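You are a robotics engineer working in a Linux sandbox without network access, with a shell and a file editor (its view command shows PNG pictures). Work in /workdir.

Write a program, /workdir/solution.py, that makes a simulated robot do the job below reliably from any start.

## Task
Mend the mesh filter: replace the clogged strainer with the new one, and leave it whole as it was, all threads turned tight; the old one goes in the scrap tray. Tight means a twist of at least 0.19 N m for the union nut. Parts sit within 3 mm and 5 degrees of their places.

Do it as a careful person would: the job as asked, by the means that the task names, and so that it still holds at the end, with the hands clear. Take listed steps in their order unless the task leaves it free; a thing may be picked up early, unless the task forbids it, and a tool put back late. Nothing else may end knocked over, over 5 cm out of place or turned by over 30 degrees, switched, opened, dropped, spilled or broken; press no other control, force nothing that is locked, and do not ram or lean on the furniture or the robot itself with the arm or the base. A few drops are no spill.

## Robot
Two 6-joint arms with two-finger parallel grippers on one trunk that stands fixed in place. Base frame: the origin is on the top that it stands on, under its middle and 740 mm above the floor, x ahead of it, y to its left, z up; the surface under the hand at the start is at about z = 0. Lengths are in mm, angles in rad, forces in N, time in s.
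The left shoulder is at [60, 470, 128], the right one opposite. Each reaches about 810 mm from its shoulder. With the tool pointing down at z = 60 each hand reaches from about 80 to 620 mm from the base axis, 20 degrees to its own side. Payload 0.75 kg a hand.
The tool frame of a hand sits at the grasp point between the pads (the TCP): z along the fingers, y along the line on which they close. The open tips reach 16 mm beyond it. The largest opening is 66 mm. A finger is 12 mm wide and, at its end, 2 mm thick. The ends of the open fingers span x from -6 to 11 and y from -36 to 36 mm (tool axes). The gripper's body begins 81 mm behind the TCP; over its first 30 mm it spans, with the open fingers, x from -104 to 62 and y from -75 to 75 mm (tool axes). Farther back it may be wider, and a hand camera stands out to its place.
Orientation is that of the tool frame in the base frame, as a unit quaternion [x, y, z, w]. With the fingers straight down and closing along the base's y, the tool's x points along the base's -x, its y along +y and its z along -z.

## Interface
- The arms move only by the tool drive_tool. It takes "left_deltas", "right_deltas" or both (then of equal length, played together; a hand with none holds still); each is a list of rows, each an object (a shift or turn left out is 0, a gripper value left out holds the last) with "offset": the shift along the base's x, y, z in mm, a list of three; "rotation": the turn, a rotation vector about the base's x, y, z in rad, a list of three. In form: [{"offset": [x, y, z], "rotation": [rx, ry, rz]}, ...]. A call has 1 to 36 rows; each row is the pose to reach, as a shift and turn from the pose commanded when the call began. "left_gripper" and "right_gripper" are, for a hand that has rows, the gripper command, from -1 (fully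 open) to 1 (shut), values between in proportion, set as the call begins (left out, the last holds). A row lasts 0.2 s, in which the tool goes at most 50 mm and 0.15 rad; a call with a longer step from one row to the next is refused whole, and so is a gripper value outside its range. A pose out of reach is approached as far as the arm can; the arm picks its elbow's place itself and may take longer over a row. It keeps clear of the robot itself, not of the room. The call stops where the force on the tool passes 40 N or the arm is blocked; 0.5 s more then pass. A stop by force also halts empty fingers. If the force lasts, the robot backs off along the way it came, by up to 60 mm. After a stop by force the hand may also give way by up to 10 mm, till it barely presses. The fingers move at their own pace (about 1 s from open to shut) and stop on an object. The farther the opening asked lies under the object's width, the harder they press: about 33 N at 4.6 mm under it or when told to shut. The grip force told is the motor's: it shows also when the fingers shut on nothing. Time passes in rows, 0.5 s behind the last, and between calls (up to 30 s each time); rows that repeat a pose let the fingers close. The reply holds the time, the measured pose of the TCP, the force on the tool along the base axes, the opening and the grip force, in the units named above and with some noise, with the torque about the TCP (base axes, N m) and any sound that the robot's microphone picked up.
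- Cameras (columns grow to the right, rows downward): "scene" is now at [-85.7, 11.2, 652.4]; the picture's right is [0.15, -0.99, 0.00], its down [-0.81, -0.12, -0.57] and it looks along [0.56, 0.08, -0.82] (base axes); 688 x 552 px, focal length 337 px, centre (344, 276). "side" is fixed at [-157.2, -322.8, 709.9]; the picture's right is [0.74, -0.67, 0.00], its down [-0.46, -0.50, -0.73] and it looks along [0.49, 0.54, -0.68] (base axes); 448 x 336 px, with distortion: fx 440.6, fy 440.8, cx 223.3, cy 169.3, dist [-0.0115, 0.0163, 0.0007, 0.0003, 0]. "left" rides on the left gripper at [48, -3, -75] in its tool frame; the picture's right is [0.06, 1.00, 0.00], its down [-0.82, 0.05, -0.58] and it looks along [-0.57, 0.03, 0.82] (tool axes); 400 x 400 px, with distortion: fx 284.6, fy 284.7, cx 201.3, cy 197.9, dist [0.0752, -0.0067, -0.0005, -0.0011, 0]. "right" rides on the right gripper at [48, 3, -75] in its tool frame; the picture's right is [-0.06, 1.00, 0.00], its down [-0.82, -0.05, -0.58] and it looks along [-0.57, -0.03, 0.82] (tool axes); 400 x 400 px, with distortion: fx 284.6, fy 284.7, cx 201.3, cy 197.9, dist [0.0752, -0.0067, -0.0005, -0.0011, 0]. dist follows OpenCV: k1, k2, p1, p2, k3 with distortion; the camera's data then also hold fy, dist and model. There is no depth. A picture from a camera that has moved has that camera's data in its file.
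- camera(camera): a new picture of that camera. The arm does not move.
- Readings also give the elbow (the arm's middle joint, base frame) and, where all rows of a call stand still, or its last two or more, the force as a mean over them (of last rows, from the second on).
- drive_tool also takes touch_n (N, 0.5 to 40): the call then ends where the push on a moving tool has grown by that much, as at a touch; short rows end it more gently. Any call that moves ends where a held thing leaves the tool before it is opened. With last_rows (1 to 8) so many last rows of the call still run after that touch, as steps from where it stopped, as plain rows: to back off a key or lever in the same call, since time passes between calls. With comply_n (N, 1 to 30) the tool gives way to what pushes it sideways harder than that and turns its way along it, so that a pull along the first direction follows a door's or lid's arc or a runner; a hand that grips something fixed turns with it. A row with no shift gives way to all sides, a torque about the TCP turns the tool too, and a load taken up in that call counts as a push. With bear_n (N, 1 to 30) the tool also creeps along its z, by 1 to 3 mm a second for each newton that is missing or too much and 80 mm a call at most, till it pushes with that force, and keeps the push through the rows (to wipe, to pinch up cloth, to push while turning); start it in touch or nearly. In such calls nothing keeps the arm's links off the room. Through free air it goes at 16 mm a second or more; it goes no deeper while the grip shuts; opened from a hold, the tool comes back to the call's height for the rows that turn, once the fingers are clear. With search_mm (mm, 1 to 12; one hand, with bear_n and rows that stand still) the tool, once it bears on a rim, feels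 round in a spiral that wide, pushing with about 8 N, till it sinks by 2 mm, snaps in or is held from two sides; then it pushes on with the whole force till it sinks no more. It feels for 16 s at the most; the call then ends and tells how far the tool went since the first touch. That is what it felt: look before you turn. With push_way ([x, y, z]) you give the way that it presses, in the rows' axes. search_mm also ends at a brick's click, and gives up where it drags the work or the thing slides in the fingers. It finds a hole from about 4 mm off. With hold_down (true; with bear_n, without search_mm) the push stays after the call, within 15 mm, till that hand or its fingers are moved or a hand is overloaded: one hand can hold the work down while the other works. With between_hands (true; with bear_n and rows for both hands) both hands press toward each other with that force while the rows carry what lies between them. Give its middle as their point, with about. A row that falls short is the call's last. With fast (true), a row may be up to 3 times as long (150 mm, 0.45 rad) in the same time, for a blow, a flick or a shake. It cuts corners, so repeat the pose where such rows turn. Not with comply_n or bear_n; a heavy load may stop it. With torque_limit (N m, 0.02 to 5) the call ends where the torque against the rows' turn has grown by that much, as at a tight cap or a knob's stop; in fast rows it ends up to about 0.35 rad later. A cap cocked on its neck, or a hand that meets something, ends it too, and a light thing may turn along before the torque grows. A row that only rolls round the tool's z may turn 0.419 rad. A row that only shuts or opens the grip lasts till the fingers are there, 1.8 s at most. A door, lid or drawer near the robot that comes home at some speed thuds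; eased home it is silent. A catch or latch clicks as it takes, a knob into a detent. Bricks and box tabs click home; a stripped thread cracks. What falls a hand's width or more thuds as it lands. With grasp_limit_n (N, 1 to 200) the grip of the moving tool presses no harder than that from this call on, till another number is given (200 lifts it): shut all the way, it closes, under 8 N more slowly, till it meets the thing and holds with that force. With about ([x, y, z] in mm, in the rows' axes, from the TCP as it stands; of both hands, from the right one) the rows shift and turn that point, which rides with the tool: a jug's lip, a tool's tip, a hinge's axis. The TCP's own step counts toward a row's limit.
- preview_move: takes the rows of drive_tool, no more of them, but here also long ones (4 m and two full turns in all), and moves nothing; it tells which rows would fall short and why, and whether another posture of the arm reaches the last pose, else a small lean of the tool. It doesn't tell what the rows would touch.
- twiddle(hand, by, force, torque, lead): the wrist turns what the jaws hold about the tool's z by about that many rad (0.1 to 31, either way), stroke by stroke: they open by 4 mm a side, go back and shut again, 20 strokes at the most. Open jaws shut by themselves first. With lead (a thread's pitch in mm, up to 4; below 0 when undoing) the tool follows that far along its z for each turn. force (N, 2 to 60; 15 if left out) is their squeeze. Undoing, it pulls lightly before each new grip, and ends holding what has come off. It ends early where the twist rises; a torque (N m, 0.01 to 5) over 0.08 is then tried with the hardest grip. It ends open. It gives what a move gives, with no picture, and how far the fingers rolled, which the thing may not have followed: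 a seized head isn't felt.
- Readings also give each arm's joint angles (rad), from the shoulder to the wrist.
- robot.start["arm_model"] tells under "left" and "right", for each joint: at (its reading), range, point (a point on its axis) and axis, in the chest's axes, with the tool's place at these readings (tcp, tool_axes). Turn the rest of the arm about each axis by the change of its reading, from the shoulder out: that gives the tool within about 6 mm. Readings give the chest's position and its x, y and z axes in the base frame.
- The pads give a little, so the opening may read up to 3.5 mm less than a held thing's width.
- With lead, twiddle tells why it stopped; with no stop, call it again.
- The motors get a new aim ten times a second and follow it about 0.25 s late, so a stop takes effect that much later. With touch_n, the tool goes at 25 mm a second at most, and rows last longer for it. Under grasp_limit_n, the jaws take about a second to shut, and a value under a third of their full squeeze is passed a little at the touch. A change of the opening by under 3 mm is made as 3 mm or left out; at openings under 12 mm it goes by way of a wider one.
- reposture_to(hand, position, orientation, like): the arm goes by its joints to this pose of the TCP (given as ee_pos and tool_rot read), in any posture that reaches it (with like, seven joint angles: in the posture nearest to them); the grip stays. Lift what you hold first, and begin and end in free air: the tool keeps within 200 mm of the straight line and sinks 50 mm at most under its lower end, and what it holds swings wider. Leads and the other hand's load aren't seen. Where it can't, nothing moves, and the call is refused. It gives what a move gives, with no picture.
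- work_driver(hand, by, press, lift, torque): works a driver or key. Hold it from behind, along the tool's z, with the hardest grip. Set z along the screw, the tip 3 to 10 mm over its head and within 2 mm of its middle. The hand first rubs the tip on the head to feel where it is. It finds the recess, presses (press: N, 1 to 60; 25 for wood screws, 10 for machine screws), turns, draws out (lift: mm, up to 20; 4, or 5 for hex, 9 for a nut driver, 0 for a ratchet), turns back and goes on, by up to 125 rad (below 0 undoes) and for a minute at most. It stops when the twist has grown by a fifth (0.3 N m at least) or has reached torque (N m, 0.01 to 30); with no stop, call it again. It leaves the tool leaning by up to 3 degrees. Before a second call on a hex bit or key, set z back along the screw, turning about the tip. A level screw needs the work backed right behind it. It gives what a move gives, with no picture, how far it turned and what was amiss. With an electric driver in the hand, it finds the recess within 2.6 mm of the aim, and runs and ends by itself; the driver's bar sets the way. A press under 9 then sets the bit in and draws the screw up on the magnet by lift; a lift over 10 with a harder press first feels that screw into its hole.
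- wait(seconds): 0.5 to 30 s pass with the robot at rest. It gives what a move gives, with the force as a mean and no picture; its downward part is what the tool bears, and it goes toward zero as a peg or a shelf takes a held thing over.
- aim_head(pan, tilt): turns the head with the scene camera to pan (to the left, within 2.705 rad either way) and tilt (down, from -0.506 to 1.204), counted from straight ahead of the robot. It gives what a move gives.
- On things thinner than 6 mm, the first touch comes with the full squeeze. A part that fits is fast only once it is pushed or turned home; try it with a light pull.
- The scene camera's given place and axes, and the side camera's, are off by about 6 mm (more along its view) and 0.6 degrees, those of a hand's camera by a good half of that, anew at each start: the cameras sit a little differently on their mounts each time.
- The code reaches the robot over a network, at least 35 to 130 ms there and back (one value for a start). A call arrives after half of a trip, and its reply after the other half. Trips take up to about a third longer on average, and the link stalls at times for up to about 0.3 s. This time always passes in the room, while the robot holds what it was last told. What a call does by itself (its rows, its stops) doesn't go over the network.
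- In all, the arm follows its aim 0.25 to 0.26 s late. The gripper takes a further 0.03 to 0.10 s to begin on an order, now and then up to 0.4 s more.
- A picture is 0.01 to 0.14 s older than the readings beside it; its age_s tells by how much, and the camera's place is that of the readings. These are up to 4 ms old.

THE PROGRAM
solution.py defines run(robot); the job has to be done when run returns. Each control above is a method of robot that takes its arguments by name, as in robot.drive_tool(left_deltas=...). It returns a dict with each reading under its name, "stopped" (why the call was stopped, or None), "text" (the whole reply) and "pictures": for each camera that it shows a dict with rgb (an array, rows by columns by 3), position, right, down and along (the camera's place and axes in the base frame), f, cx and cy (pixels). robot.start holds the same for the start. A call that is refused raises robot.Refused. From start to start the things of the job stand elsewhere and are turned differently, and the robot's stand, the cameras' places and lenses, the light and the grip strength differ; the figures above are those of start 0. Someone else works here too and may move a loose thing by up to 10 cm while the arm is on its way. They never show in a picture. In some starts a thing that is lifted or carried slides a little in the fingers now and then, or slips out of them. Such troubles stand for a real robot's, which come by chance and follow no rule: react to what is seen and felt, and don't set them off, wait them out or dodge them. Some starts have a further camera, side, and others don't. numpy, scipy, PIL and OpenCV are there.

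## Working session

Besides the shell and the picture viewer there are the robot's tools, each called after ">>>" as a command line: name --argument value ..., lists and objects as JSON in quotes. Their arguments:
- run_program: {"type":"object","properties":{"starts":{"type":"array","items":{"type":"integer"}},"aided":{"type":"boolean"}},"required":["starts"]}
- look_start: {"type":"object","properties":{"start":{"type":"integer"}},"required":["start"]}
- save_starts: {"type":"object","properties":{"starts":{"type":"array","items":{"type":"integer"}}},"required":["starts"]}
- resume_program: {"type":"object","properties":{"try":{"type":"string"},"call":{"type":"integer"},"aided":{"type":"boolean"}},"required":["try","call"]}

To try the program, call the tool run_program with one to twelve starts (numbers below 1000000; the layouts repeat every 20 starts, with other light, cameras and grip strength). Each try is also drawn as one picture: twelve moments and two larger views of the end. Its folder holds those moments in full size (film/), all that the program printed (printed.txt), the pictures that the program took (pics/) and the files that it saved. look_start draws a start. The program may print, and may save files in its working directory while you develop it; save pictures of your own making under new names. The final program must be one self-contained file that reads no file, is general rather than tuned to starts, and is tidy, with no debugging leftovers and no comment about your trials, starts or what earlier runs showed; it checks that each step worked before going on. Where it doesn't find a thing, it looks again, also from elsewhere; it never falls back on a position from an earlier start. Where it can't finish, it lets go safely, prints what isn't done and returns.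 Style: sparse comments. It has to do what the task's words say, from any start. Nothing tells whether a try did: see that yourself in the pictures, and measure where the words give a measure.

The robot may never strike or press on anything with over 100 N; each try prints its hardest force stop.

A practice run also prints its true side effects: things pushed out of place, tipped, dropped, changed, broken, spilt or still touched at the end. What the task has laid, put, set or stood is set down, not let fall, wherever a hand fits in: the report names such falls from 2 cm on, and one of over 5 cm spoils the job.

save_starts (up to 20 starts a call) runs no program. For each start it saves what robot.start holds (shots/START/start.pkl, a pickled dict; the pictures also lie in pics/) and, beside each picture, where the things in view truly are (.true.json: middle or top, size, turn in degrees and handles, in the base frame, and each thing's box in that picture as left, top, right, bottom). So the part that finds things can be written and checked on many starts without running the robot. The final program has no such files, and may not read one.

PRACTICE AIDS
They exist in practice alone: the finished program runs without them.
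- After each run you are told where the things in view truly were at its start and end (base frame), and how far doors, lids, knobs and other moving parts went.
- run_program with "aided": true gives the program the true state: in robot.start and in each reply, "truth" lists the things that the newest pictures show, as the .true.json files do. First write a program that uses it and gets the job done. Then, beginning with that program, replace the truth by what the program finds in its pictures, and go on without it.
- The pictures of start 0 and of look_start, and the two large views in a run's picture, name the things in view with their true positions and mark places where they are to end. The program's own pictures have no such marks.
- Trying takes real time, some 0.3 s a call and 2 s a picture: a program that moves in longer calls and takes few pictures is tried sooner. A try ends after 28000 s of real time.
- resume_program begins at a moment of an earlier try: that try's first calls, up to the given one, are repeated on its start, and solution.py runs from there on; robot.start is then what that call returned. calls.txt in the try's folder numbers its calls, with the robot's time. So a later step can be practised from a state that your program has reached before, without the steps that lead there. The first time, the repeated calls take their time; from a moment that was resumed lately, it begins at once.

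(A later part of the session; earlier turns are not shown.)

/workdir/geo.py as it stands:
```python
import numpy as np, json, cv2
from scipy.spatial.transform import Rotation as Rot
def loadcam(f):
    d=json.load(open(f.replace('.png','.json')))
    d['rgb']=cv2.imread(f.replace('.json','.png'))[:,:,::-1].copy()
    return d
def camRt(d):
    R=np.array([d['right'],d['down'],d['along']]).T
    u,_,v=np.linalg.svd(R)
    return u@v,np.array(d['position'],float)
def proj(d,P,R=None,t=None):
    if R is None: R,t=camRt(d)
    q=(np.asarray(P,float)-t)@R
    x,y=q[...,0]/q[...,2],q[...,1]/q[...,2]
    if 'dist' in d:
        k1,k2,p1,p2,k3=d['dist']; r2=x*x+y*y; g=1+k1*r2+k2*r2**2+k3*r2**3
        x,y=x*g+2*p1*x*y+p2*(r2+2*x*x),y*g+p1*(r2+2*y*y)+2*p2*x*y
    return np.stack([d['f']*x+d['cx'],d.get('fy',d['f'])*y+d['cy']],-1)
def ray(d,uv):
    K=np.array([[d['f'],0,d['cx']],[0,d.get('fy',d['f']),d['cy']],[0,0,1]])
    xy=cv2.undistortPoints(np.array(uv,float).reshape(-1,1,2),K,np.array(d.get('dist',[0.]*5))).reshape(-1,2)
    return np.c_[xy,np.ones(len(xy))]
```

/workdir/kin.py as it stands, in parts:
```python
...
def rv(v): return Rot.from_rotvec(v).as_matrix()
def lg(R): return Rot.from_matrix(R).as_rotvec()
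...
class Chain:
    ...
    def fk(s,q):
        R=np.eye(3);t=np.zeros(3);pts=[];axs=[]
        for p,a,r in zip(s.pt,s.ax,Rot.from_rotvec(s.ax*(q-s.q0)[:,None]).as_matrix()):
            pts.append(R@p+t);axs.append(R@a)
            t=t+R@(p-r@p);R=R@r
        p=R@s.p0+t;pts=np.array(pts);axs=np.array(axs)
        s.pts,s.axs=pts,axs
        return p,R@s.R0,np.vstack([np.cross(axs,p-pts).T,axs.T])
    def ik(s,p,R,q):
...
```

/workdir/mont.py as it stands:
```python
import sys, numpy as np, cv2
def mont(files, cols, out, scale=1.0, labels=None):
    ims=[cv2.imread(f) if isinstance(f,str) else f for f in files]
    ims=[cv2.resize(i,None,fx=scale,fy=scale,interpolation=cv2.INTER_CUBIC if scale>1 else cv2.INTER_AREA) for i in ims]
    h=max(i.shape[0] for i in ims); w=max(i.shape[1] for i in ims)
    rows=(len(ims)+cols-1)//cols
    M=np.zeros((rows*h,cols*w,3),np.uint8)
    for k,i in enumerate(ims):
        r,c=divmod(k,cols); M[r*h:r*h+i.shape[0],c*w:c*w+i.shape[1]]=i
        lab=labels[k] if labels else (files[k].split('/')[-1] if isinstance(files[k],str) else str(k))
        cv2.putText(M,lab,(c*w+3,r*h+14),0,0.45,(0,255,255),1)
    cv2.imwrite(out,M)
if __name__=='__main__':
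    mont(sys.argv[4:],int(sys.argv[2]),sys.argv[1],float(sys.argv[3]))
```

View /workdir/v/a.png

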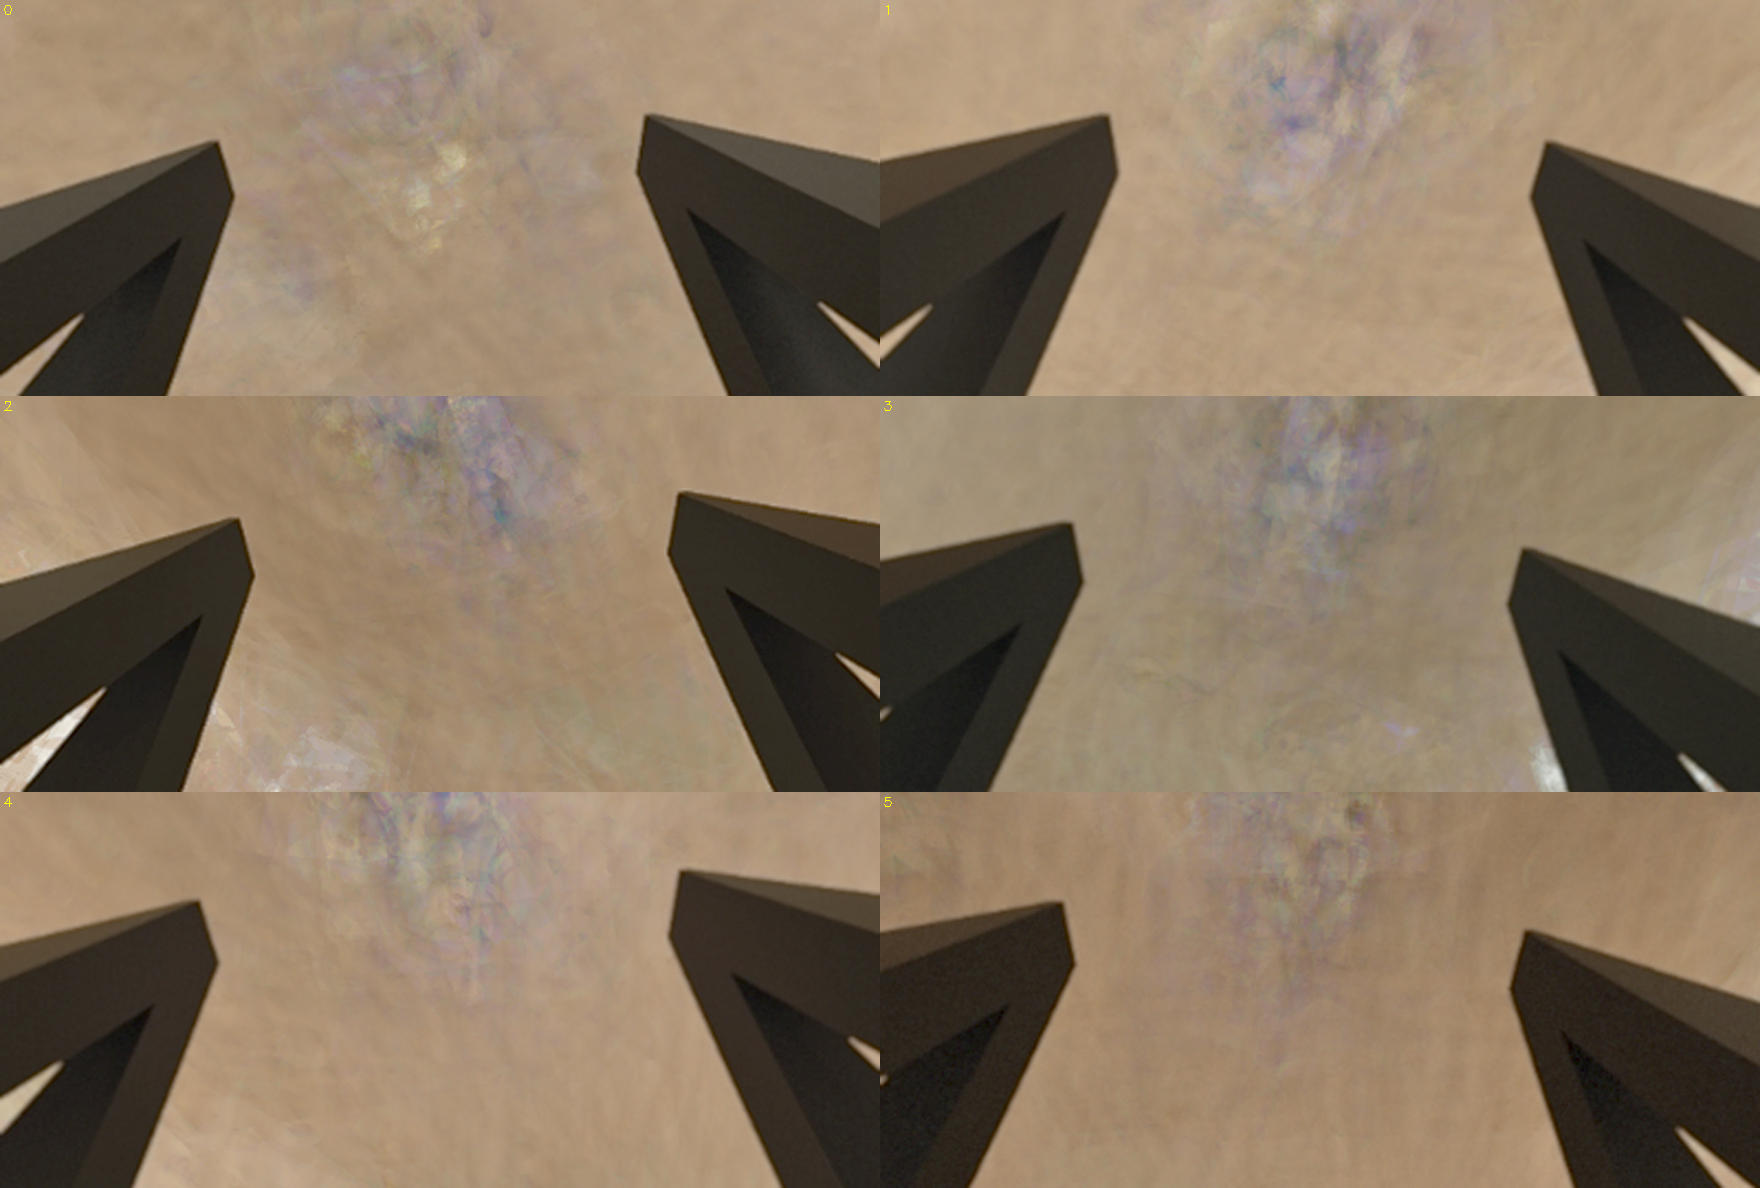

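```bash
cd /workdir; cat > an4.py <<'E'
import pickle,sys,numpy as np,cv2
from kin import *
from geo import *
from scipy.optimize import least_squares
from scipy.ndimage import map_coordinates
np.set_printoptions(precision=2,suppress=True,linewidth=220)
out=pickle.load(open('cal1.pkl','rb'))
def corners(m):
    g=m.mean(2);dark=(g<np.median(g[100:200,170:230])*.45).astype(np.uint8)
    n,lab=cv2.connectedComponents(dark);res=[]
    for s,seed in((-1,(165,85)),(1,(160,330))):
        k=np.bincount(lab[150:175,seed[1]-12:seed[1]+12].ravel())[1:].argmax()+1
        yy,xx=np.nonzero(lab==k);ok=(yy<200)&(yy>100)&((xx-200)*s>0);yy,xx=yy[ok],xx[ok]
        i=np.argmin(xx*s+yy*1.2);A=np.array([xx[i],yy[i]],float)
        i=np.argmin(xx*s);B=np.array([xx[i],yy[i]],float)
        ends=[(A+[s*40,10],A),(A,B),(B,B+[s*14,40])]
        for it in range(3):
            Ls=[];P=[]
            for a,b in ends:
                t=(b-a)/np.linalg.norm(b-a);nn=np.array([t[1],-t[0]])*-s
                u=a+np.linspace(.15,.85,14)[:,None]*(b-a);o=np.arange(-5,5.01,.1)
                Q=u[:,None]+o[None,:,None]*nn;pr=map_coordinates(g,[Q[...,1],Q[...,0]],order=3)
                gr=abs(pr[:,10:]-pr[:,:-10]);w=np.clip(gr-.6*gr.max(1,keepdims=True),0,None);off=(w*o[5:-5]).sum(1)/w.sum(1)
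                p=u+off[:,None]*nn;c=p.mean(0);d=np.linalg.svd(p-c)[2][0];d*=np.sign(d@t);Ls.append((c,d));P.append(p)
            X=lambda l,k:l[0]+l[1]*np.linalg.solve(np.c_[l[1],-k[1]],k[0]-l[0])[0]
            A,B=X(Ls[0],Ls[1]),X(Ls[1],Ls[2]);ends=[(A-Ls[0][1]*40,A),(A,B),(B,B+Ls[2][1]*40)]
        res.append(P)
    return res
sets=[]
for (r,h),(S,F,V) in out.items():
    c=Chain(S,h);M=[];W=[]
    for v in V:
        L=v['L'];p,R=np.array(L[h+'_ee_pos']),Rot.from_quat(L[h+'_tool_rot']).as_matrix()
        Rc,tc=camRt(v['d']);M.append((lg(R.T@Rc),R.T@(tc-p)))
    Rm=rv(np.mean([m[0] for m in M],0));tm=np.mean([m[1] for m in M],0)
    for v in V:
        if v['o']['n']<85: continue
        L=v['L'];Rc,tc=camRt(v['d']);R=Rc@Rm.T;p=tc-R@tm
        q,e=c.ik(p,R,np.array(L[h+'_joint angles'])[c.use].clip(*c.lim.T));W.append((q,v))
    m=np.median(np.array([v['d']['rgb'] for v in V]).astype(np.float32),0)
    sets.append((r,h,c,Rm,tm,W,corners(m),np.mean([v['L'][h+'_width'] for v in V]),V[0]['d']))
def fingers(g,s,w):
    A=np.array([g[0],s*(w/2+g[3]),g[2]]);B=np.array([g[1],s*(w/2+g[4]),g[2]+g[8]])
    return [(A,A+[g[5],s*g[6],-20]),(A,B),(B,B+[g[7],0,-20])]
def res(X,show=False):
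    g=X[:9];o=[]
    for i,(r,h,c,Rm,tm,W,P,w,d) in enumerate(sets):
        x=X[9+12*i:21+12*i];R1,t1=rv(x[6:9])@Rm,tm+x[9:12]*100;a=[];b=[]
        for q,v in W:
            p,R,_=c.fk(q+x[:6]);oo=v['o'];a.append(((proj(d,oo['P'],R@R1,p+R@t1)-oo['m'])*oo['nrm']).sum(1)[::3])
        for s,PP in zip((-1,1),P):
            for (A,B),p in zip(fingers(g,s,w),PP):
                rr=ray(d,p)@R1.T;n=np.cross(A-t1,B-t1);n/=np.linalg.norm(n);b.append(rr@n*285)
        a,b=np.concatenate(a),np.concatenate(b)
        o+=[a,b*2,x*np.r_[[1/.03]*6,[1/.006]*3,[1/.05]*3]*.3]
        if show: print(r,h,np.degrees(x[:9]),x[9:]*100,'plate',np.median(abs(a)),'fing',b.std(),b.reshape(6,-1).mean(1))
    return np.concatenate(o+[(g[3:5])*.01,g[6:7]*0+ (g[6]-15)*.001])
X=np.r_[8.6,-1.8,15.5,0,0,3,15,-4,0,np.zeros(72)]
s=least_squares(res,X,loss='soft_l1',f_scale=.5,x_scale=np.r_[[1.]*9,[.01]*72],max_nfev=25)
print(s.x[:9]);res(s.x,True)
E
time python3 an4.py
```

```text
[ 9.13 -1.5  15.5   0.25  0.37  2.46 14.59 -3.41  0.28]
011_start2 right [ 0.28  0.38 -0.03 -0.34 -0.81  5.36 -0.57 -0.32  0.05] [ 1.87 -0.75 -1.52] plate 0.1850216036124707 fing 0.18747169674805714 [-0.23  0.16 -0.05  0.24 -0.03  0.04]
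011_start2 left [-1.55 -0.02  0.04  3.47  0.79 -2.67 -0.03 -0.42 -0.21] [ 0.51 -1.39 -0.87] plate 0.19899536561674397 fing 0.14926774032055143 [-0.05 -0.13  0.18  0.04 -0.01 -0.07]
011_start10 right [-0.32  0.25 -0.13  1.73 -0.98  4.15  0.06 -0.17  0.14] [-1.5  -3.83 -0.42] plate 0.2311502378192697 fing 0.11395920412262138 [ 0.05 -0.01 -0.02 -0.03 -0.15  0.11]
011_start10 left [ 0.06  0.32  0.09 -0.79  0.06  0.06 -0.1  -0.04  0.14] [0.34 3.18 2.52] plate 0.196988017447612 fing 0.13561863107573413 [-0.02 -0.    0.05  0.1   0.12 -0.21]
011_start12 right [-1.52 -0.15  0.36  3.66  0.31  2.81  0.15 -0.31  0.25] [-6.21 -1.13  5.98] plate 0.17368869074779458 fing 0.14878310844034928 [ 0.06  0.08 -0.11 -0.   -0.05  0.05]
011_start12 left [-0.29 -0.02  0.15 -1.3   1.96 -0.78 -0.2  -0.18 -0.22] [-2.07  3.27  3.18] plate 0.24911543338241504 fing 0.10363341917900963 [ 0.05  0.08 -0.1   0.04  0.06 -0.06]
real	0m27.506s
user	0m29.838s
sys	0m0.207s
```

```bash
cd /workdir; ls runs/009_start3/pics/*.png | wc -l; python3 mont.py v/a.png 5 0.95 $(ls runs/009_start3/pics/*.png | head -20); cut -c1-200 runs/009_start3/printed.txt | head -60
```

```text
22
rel p [ 283.5 -148.7  101.4] z [ -2.39  -1.18 -57.24] roll 0.298 F [-0.1, -0.4, -5.4] T [0.23, -0.12, -0.03] w 66.0 0.0 t 182.2 
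go2 p [ 284.9 -152.7  183.2] z [  0.06   0.19 -57.3 ] roll 0.977 F [-0.7, 0.3, -2.4] T [-0.11, -0.03, 0.03] w 66.0 0.1 t 186.2 
rel p [ 285.2 -152.9  183.6] z [  0.06   0.3  -57.3 ] roll 0.972 F [-2.6, -3.2, -3.0] T [0.16, -0.22, 0.01] w 29.9 0.1 t 188.7 
go2 p [ 285.  -152.7  158.7] z [ -0.16  -0.27 -57.3 ] roll 0.981 F [-0.7, -1.6, 2.2] T [-0.06, 0.12, 0.0] w 29.9 0.5 t 191.8 
rel p [ 284.2 -151.4  160.1] z [  0.07  -0.04 -57.3 ] roll 0.979 F [-0.4, -2.2, 3.5] T [0.09, 0.05, 0.0] w 12.5 32.9 t 193.3 
    swirl plug [280.0, -150.0, 117.0] yaw -90.0 tilt 0 [104.0, 129.0]
    filter bowl [280.0, -150.0, 103.0] yaw 73.0 tilt 0 [50.0, 156.0]
    light guard sleeve [280.0, -151.0, 105.0] yaw 177.0 tilt 0 [72.0, 138.0]
    union nut [280.0, -150.0, 63.0] yaw -175.0 tilt 0 [54.0, 72.0]
    clogged strainer [280.0, -150.0, 81.0] yaw -90.0 tilt 0 [50.0, 112.0]
go1 p [ 284.  -152.2  167.3] z [ -0.5   -0.51 -57.3 ] roll 0.972 F [-4.0, -3.1, -5.4] T [0.28, -0.23, -0.01] w 12.7 33.0 t 195.6 
    swirl plug [280.0, -150.0, 117.0] yaw -90.0 tilt 0 [104.0, 129.0]
    filter bowl [280.0, -151.0, 110.0] yaw 74.0 tilt 0 [57.0, 163.0]
    light guard sleeve [280.0, -151.0, 106.0] yaw 178.0 tilt 0 [73.0, 139.0]
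    union nut [280.0, -150.0, 64.0] yaw -175.0 tilt 0 [55.0, 73.0]
    clogged strainer [280.0, -150.0, 81.0] yaw -90.0 tilt 0 [50.0, 112.0]
go1 p [ 286.3 -152.6  179.2] z [ -0.16  -0.16 -57.3 ] roll 0.974 F [1.6, 4.3, -3.0] T [-0.14, 0.01, 0.01] w 12.7 33.0 t 197.8 
    swirl plug [281.0, -150.0, 117.0] yaw -90.0 tilt 1 [104.0, 129.0]
    filter bowl [282.0, -151.0, 122.0] yaw 74.0 tilt 0 [69.0, 175.0]
    light guard sleeve [282.0, -151.0, 118.0] yaw 177.0 tilt 0 [85.0, 151.0]
    union nut [283.0, -150.0, 76.0] yaw -175.0 tilt 0 [67.0, 85.0]
    clogged strainer [280.0, -150.0, 81.0] yaw -90.0 tilt 1 [50.0, 112.0]
go1 p [ 285.1 -152.1  200.5] z [ -0.05  -0.04 -57.3 ] roll 0.979 F [0.8, 0.2, -6.5] T [0.2, -0.25, -0.02] w 12.7 33.2 t 200.2 
    swirl plug [280.0, -150.0, 117.0] yaw -90.0 tilt 0 [104.0, 129.0]
    filter bowl [281.0, -151.0, 143.0] yaw 73.0 tilt 0 [90.0, 197.0]
    light guard sleeve [282.0, -151.0, 139.0] yaw 177.0 tilt 0 [106.0, 173.0]
    union nut [282.0, -150.0, 97.0] yaw -175.0 tilt 0 [88.0, 107.0]
    clogged strainer [280.0, -150.0, 81.0] yaw -90.0 tilt 0 [50.0, 112.0]
go1 p [ 284.9 -150.6  227.1] z [  0.06   0.3  -57.3 ] roll 0.984 F [4.4, 7.3, 0.8] T [-0.12, 0.16, 0.0] w 12.7 32.9 t 202.9 
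    swirl plug [280.0, -150.0, 117.0] yaw -90.0 tilt 0 [104.0, 129.0]
    filter bowl [282.0, -149.0, 170.0] yaw 73.0 tilt 1 [117.0, 223.0]
    light guard sleeve [282.0, -149.0, 166.0] yaw 177.0 tilt 1 [132.0, 199.0]
    union nut [282.0, -148.0, 124.0] yaw -175.0 tilt 1 [114.0, 133.0]
    clogged strainer [280.0, -150.0, 81.0] yaw -90.0 tilt 0 [50.0, 112.0]
go1 p [ 284.9 -153.3  262.3] z [  0.29   0.31 -57.3 ] roll 0.986 F [-4.4, -5.0, -6.4] T [0.11, -0.14, -0.02] w 12.7 33.2 t 205.8 
    swirl plug [280.0, -150.0, 117.0] yaw -90.0 tilt 0 [104.0, 129.0]
    filter bowl [282.0, -152.0, 205.0] yaw 73.0 tilt 1 [152.0, 259.0]
    light guard sleeve [282.0, -152.0, 201.0] yaw 177.0 tilt 1 [168.0, 235.0]
    union nut [282.0, -150.0, 159.0] yaw -176.0 tilt 1 [149.0, 169.0]
    clogged strainer [280.0, -150.0, 81.0] yaw -90.0 tilt 0 [50.0, 112.0]
go1 p [ 230.2 -300.3  260.3] z [ -0.16  -0.16 -57.3 ] roll 0.808 F [4.3, 4.5, 3.2] T [0.04, -0.06, -0.04] w 12.7 32.8 t 208.9 
go1 p [ 228.1 -301.8  123.2] z [ -0.27  -0.39 -57.3 ] roll 0.801 F [-1.1, -1.8, 0.2] T [-0.14, 0.18, 0.02] w 12.7 33.1 t 211.8 
rel p [ 230.5 -299.7  110.5] z [  0.18   0.19 -57.3 ] roll 0.796 F [2.5, 2.8, 2.2] T [0.12, -0.1, 0.0] w 12.7 33.1 t 214.4 stopped in row 9 (right hand): the force on the tool changed by as much as wa
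    filter bowl [227.0, -300.0, 53.0] yaw 74.0 tilt 0 [0.0, 106.0]
    light guard sleeve [227.0, -301.0, 51.0] yaw 178.0 tilt 0 [18.0, 84.0]
    union nut [227.0, -300.0, 9.0] yaw -174.0 tilt 0 [0.0, 18.0]
rel p [ 229.5 -300.5  110.9] z [ -0.05  -0.16 -57.3 ] roll 0.796 F [-1.0, -1.2, -0.1] T [0.16, -0.22, 0.0] w 29.6 0.2 t 215.8 
    filter bowl [226.0, -296.0, 54.0] yaw 74.0 tilt 4 [-1.0, 109.0]
    light guard sleeve [226.0, -297.0, 52.0] yaw 179.0 tilt 2 [18.0, 86.0]
    union nut [227.0, -300.0, 9.0] yaw -174.0 tilt 1 [0.0, 19.0]
rel p [ 227.6 -301.5  174.4] z [ -0.83  -0.86 -57.29] roll 0.805 F [-0.3, 0.1, -6.2] T [0.24, -0.13, -0.01] w 29.6 0.1 t 217.4 
go0 p [ 152.3 -296.6  185.8] z [  0.74   0.54 -57.29] roll 1.103 F [2.5, 4.9, 3.3] T [0.06, 0.05, 0.0] w 29.6 0.1 t 218.8 
rel p [ 151.8 -297.   185.7] z [  0.63   0.54 -57.29] roll 1.101 F [1.4, 3.1, 1.2] T [0.08, -0.12, -0.02] w 65.8 0.1 t 220.3 
go1 p [ 230.5 -151.1  200. ] z [ -0.05  -0.16 -57.3 ] roll 1.103 F [-2.0, -5.4, -2.3] T [-0.04, 0.04, 0.0] w 65.8 0.1 t 223.3 
go1 p [ 279.7 -149.5  169.7] z [  0.07   0.07 -57.3 ] roll 0.99 F [-4.6, -6.6, -1.7] T [-0.18, 0.13, 0.0] w 65.8 0.1 t 225.5 
go1 p [ 220.8 -150.2  149.2] z [ -0.04  -0.15 -57.3 ] roll 1.126 F [5.4, 9.0, 0.8] T [-0.27, 0.04, 0.03] w 65.8 0.0 t 227.9 
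go1 p [ 218.9 -149.6   98.3] z [  0.18   0.31 -57.3 ] roll 1.121 F [-0.5, -0.9, 2.3] T [0.07, -0.03, -0.04] w 65.8 0.0 t 230.2 
    new strainer [392.0, -83.0, 31.0] yaw -17.0 tilt 0 [0.0, 62.0]
    swirl plug [280.0, -150.0, 117.0] yaw -90.0 tilt 0 [104.0, 129.0]
    filter bowl [227.0, -299.0, 53.0] yaw 74.0 tilt 0 [0.0, 106.0]
```

View /workdir/v/a.png

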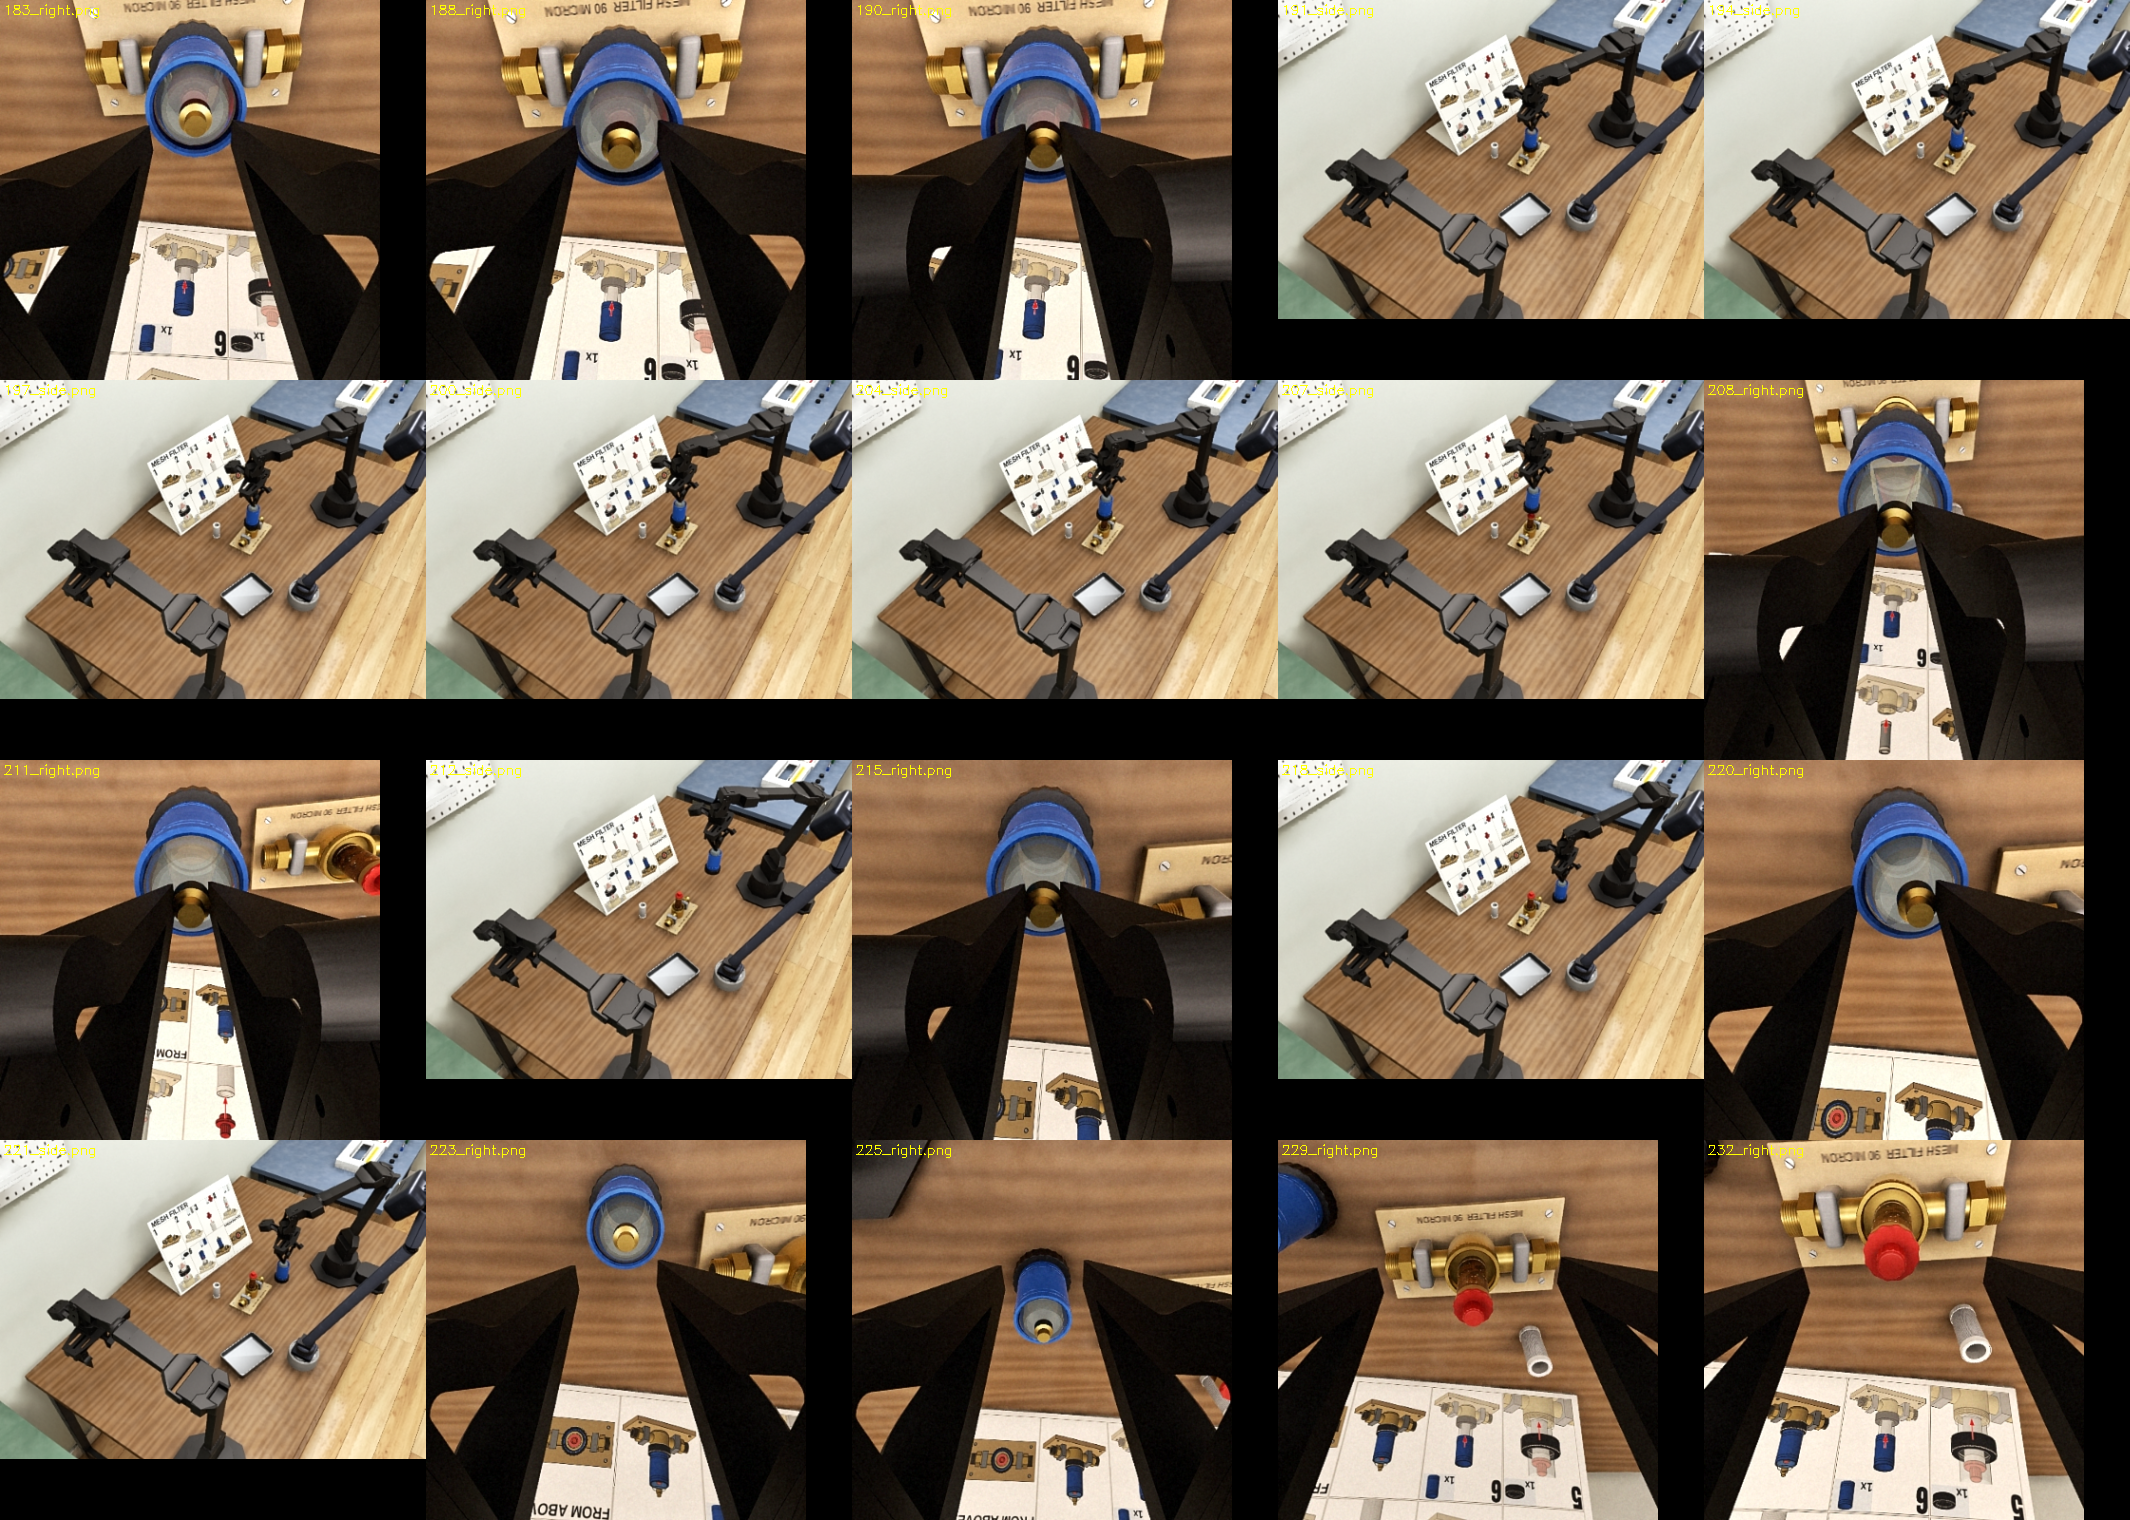

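```bash
cd /workdir; python3 - <<'E'
import pickle,numpy as np,cv2
from geo import *
from mont import mont
np.set_printoptions(precision=2,suppress=True,linewidth=220)
out=pickle.load(open('cal1.pkl','rb'));ims=[]
for (r,h),(S,F,V) in out.items():
    A=[]
    for v in V[:12]:
        d=v['d'];o=v['o']
        def col(P):
            uv=proj(d,P+F,o['R'],o['t']).round().astype(int);ok=((uv>0)&(uv<399)).all(1);c=d['rgb'][uv[ok,1],uv[ok,0]].astype(float);c=c[c.max(1)>50];return np.median(c,0)
        g=np.mgrid[-80:81:3,-120:121:3].reshape(2,-1).T;tb=g[(abs(g[:,0])>60)|(abs(g[:,1])>100)];pl=g[(abs(g[:,0])<43)&(abs(g[:,1])<83)&(abs(g[:,0])>30)]
        t=col(np.c_[tb,0*tb[:,0]]);p=col(np.c_[pl,0*pl[:,0]+10])
        A.append(np.r_[t[1],t[0]/t[1],t[2]/t[1],p[1],p[0]/p[1],p[2]/p[1]])
    print(r,h);print(np.array(A).T)
    ims+=[V[i]['d']['rgb'][:,:,::-1].copy() for i in (1,3,5,9)]
mont(ims,6,'v/a.png',.75)
E
```

```text
011_start2 right
[[ 80.    75.    80.5   88.    79.    87.    79.    85.    76.    76.    76.    88.  ]
 [  1.36   1.39   1.33   1.32   1.35   1.34   1.33   1.34   1.38   1.38   1.34   1.35]
 [  0.65   0.69   0.7    0.67   0.71   0.69   0.68   0.66   0.68   0.71   0.7    0.67]
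 [113.   127.   125.   134.   111.   128.   128.   134.   128.   126.5  116.   137.  ]
 [  1.18   1.17   1.17   1.19   1.23   1.2    1.17   1.17   1.19   1.2    1.21   1.19]
 [  0.76   0.75   0.74   0.75   0.76   0.77   0.71   0.78   0.75   0.68   0.8    0.72]]
011_start2 left
[[ 88.    89.    92.    95.    91.    88.    90.    87.    84.    96.    95.    88.  ]
 [  1.34   1.35   1.34   1.34   1.32   1.38   1.32   1.33   1.38   1.3    1.34   1.33]
 [  0.66   0.67   0.66   0.66   0.69   0.69   0.68   0.67   0.65   0.69   0.66   0.67]
 [139.   134.   148.   146.   128.   136.   125.   141.   134.   143.   137.5  136.5 ]
 [  1.19   1.19   1.18   1.18   1.2    1.18   1.18   1.18   1.2    1.17   1.21   1.19]
 [  0.77   0.79   0.72   0.73   0.74   0.75   0.78   0.74   0.75   0.75   0.77   0.72]]
011_start10 right
[[ 70.    82.    76.    78.    66.    73.    72.    80.    72.    71.    77.    75.  ]
 [  1.43   1.39   1.42   1.4    1.42   1.38   1.39   1.38   1.39   1.38   1.39   1.4 ]
 [  0.61   0.65   0.67   0.65   0.65   0.63   0.62   0.65   0.64   0.63   0.64   0.61]
 [102.5  125.   133.   126.   107.   114.   108.   120.5  106.   108.   115.   116.  ]
 [  1.19   1.24   1.22   1.23   1.24   1.23   1.25   1.24   1.21   1.23   1.26   1.22]
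 [  0.75   0.7    0.74   0.68   0.77   0.77   0.77   0.74   0.72   0.76   0.78   0.74]]
011_start10 left
[[ 63.    69.    77.    72.    65.    75.    69.    64.    71.    67.    68.    68.  ]
 [  1.3    1.28   1.29   1.26   1.31   1.25   1.28   1.3    1.25   1.27   1.32   1.29]
 [  0.65   0.68   0.73   0.67   0.68   0.69   0.67   0.66   0.69   0.73   0.66   0.66]
 [100.   105.   118.   118.   108.   112.    90.   101.   113.   110.   114.   107.  ]
 [  1.14   1.12   1.14   1.13   1.13   1.15   1.16   1.14   1.13   1.12   1.12   1.14]
 [  0.86   0.84   0.69   0.74   0.8    0.7    0.87   0.78   0.73   0.7    0.79   0.8 ]]
011_start12 right
[[ 84.   101.    82.    98.    90.    83.    89.    93.    95.    81.    88.    93.  ]
 [  1.38   1.36   1.41   1.39   1.42   1.37   1.37   1.35   1.37   1.38   1.36   1.38]
 [  0.65   0.69   0.7    0.7    0.69   0.69   0.73   0.7    0.72   0.68   0.68   0.67]
 [127.   137.5  131.   158.   140.   130.   132.   137.   140.   118.   124.   141.  ]
 [  1.22   1.19   1.21   1.16   1.21   1.2    1.2    1.19   1.19   1.2    1.21   1.18]
 [  0.71   0.73   0.69   0.73   0.69   0.72   0.73   0.72   0.74   0.77   0.77   0.74]]
011_start12 left
[[ 62.    68.    78.    70.    73.    70.    80.    70.    59.    79.    65.    74.  ]
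 [  1.41   1.43   1.4    1.44   1.42   1.4    1.41   1.44   1.49   1.38   1.43   1.45]
 [  0.63   0.62   0.67   0.61   0.64   0.67   0.64   0.61   0.58   0.66   0.66   0.64]
 [ 84.   107.    89.   110.   101.    93.   118.   113.   109.   115.   103.   109.  ]
 [  1.27   1.24   1.27   1.26   1.27   1.22   1.24   1.25   1.24   1.25   1.27   1.29]
 [  0.83   0.7    0.82   0.67   0.74   0.75   0.68   0.65   0.72   0.71   0.69   0.71]]
```

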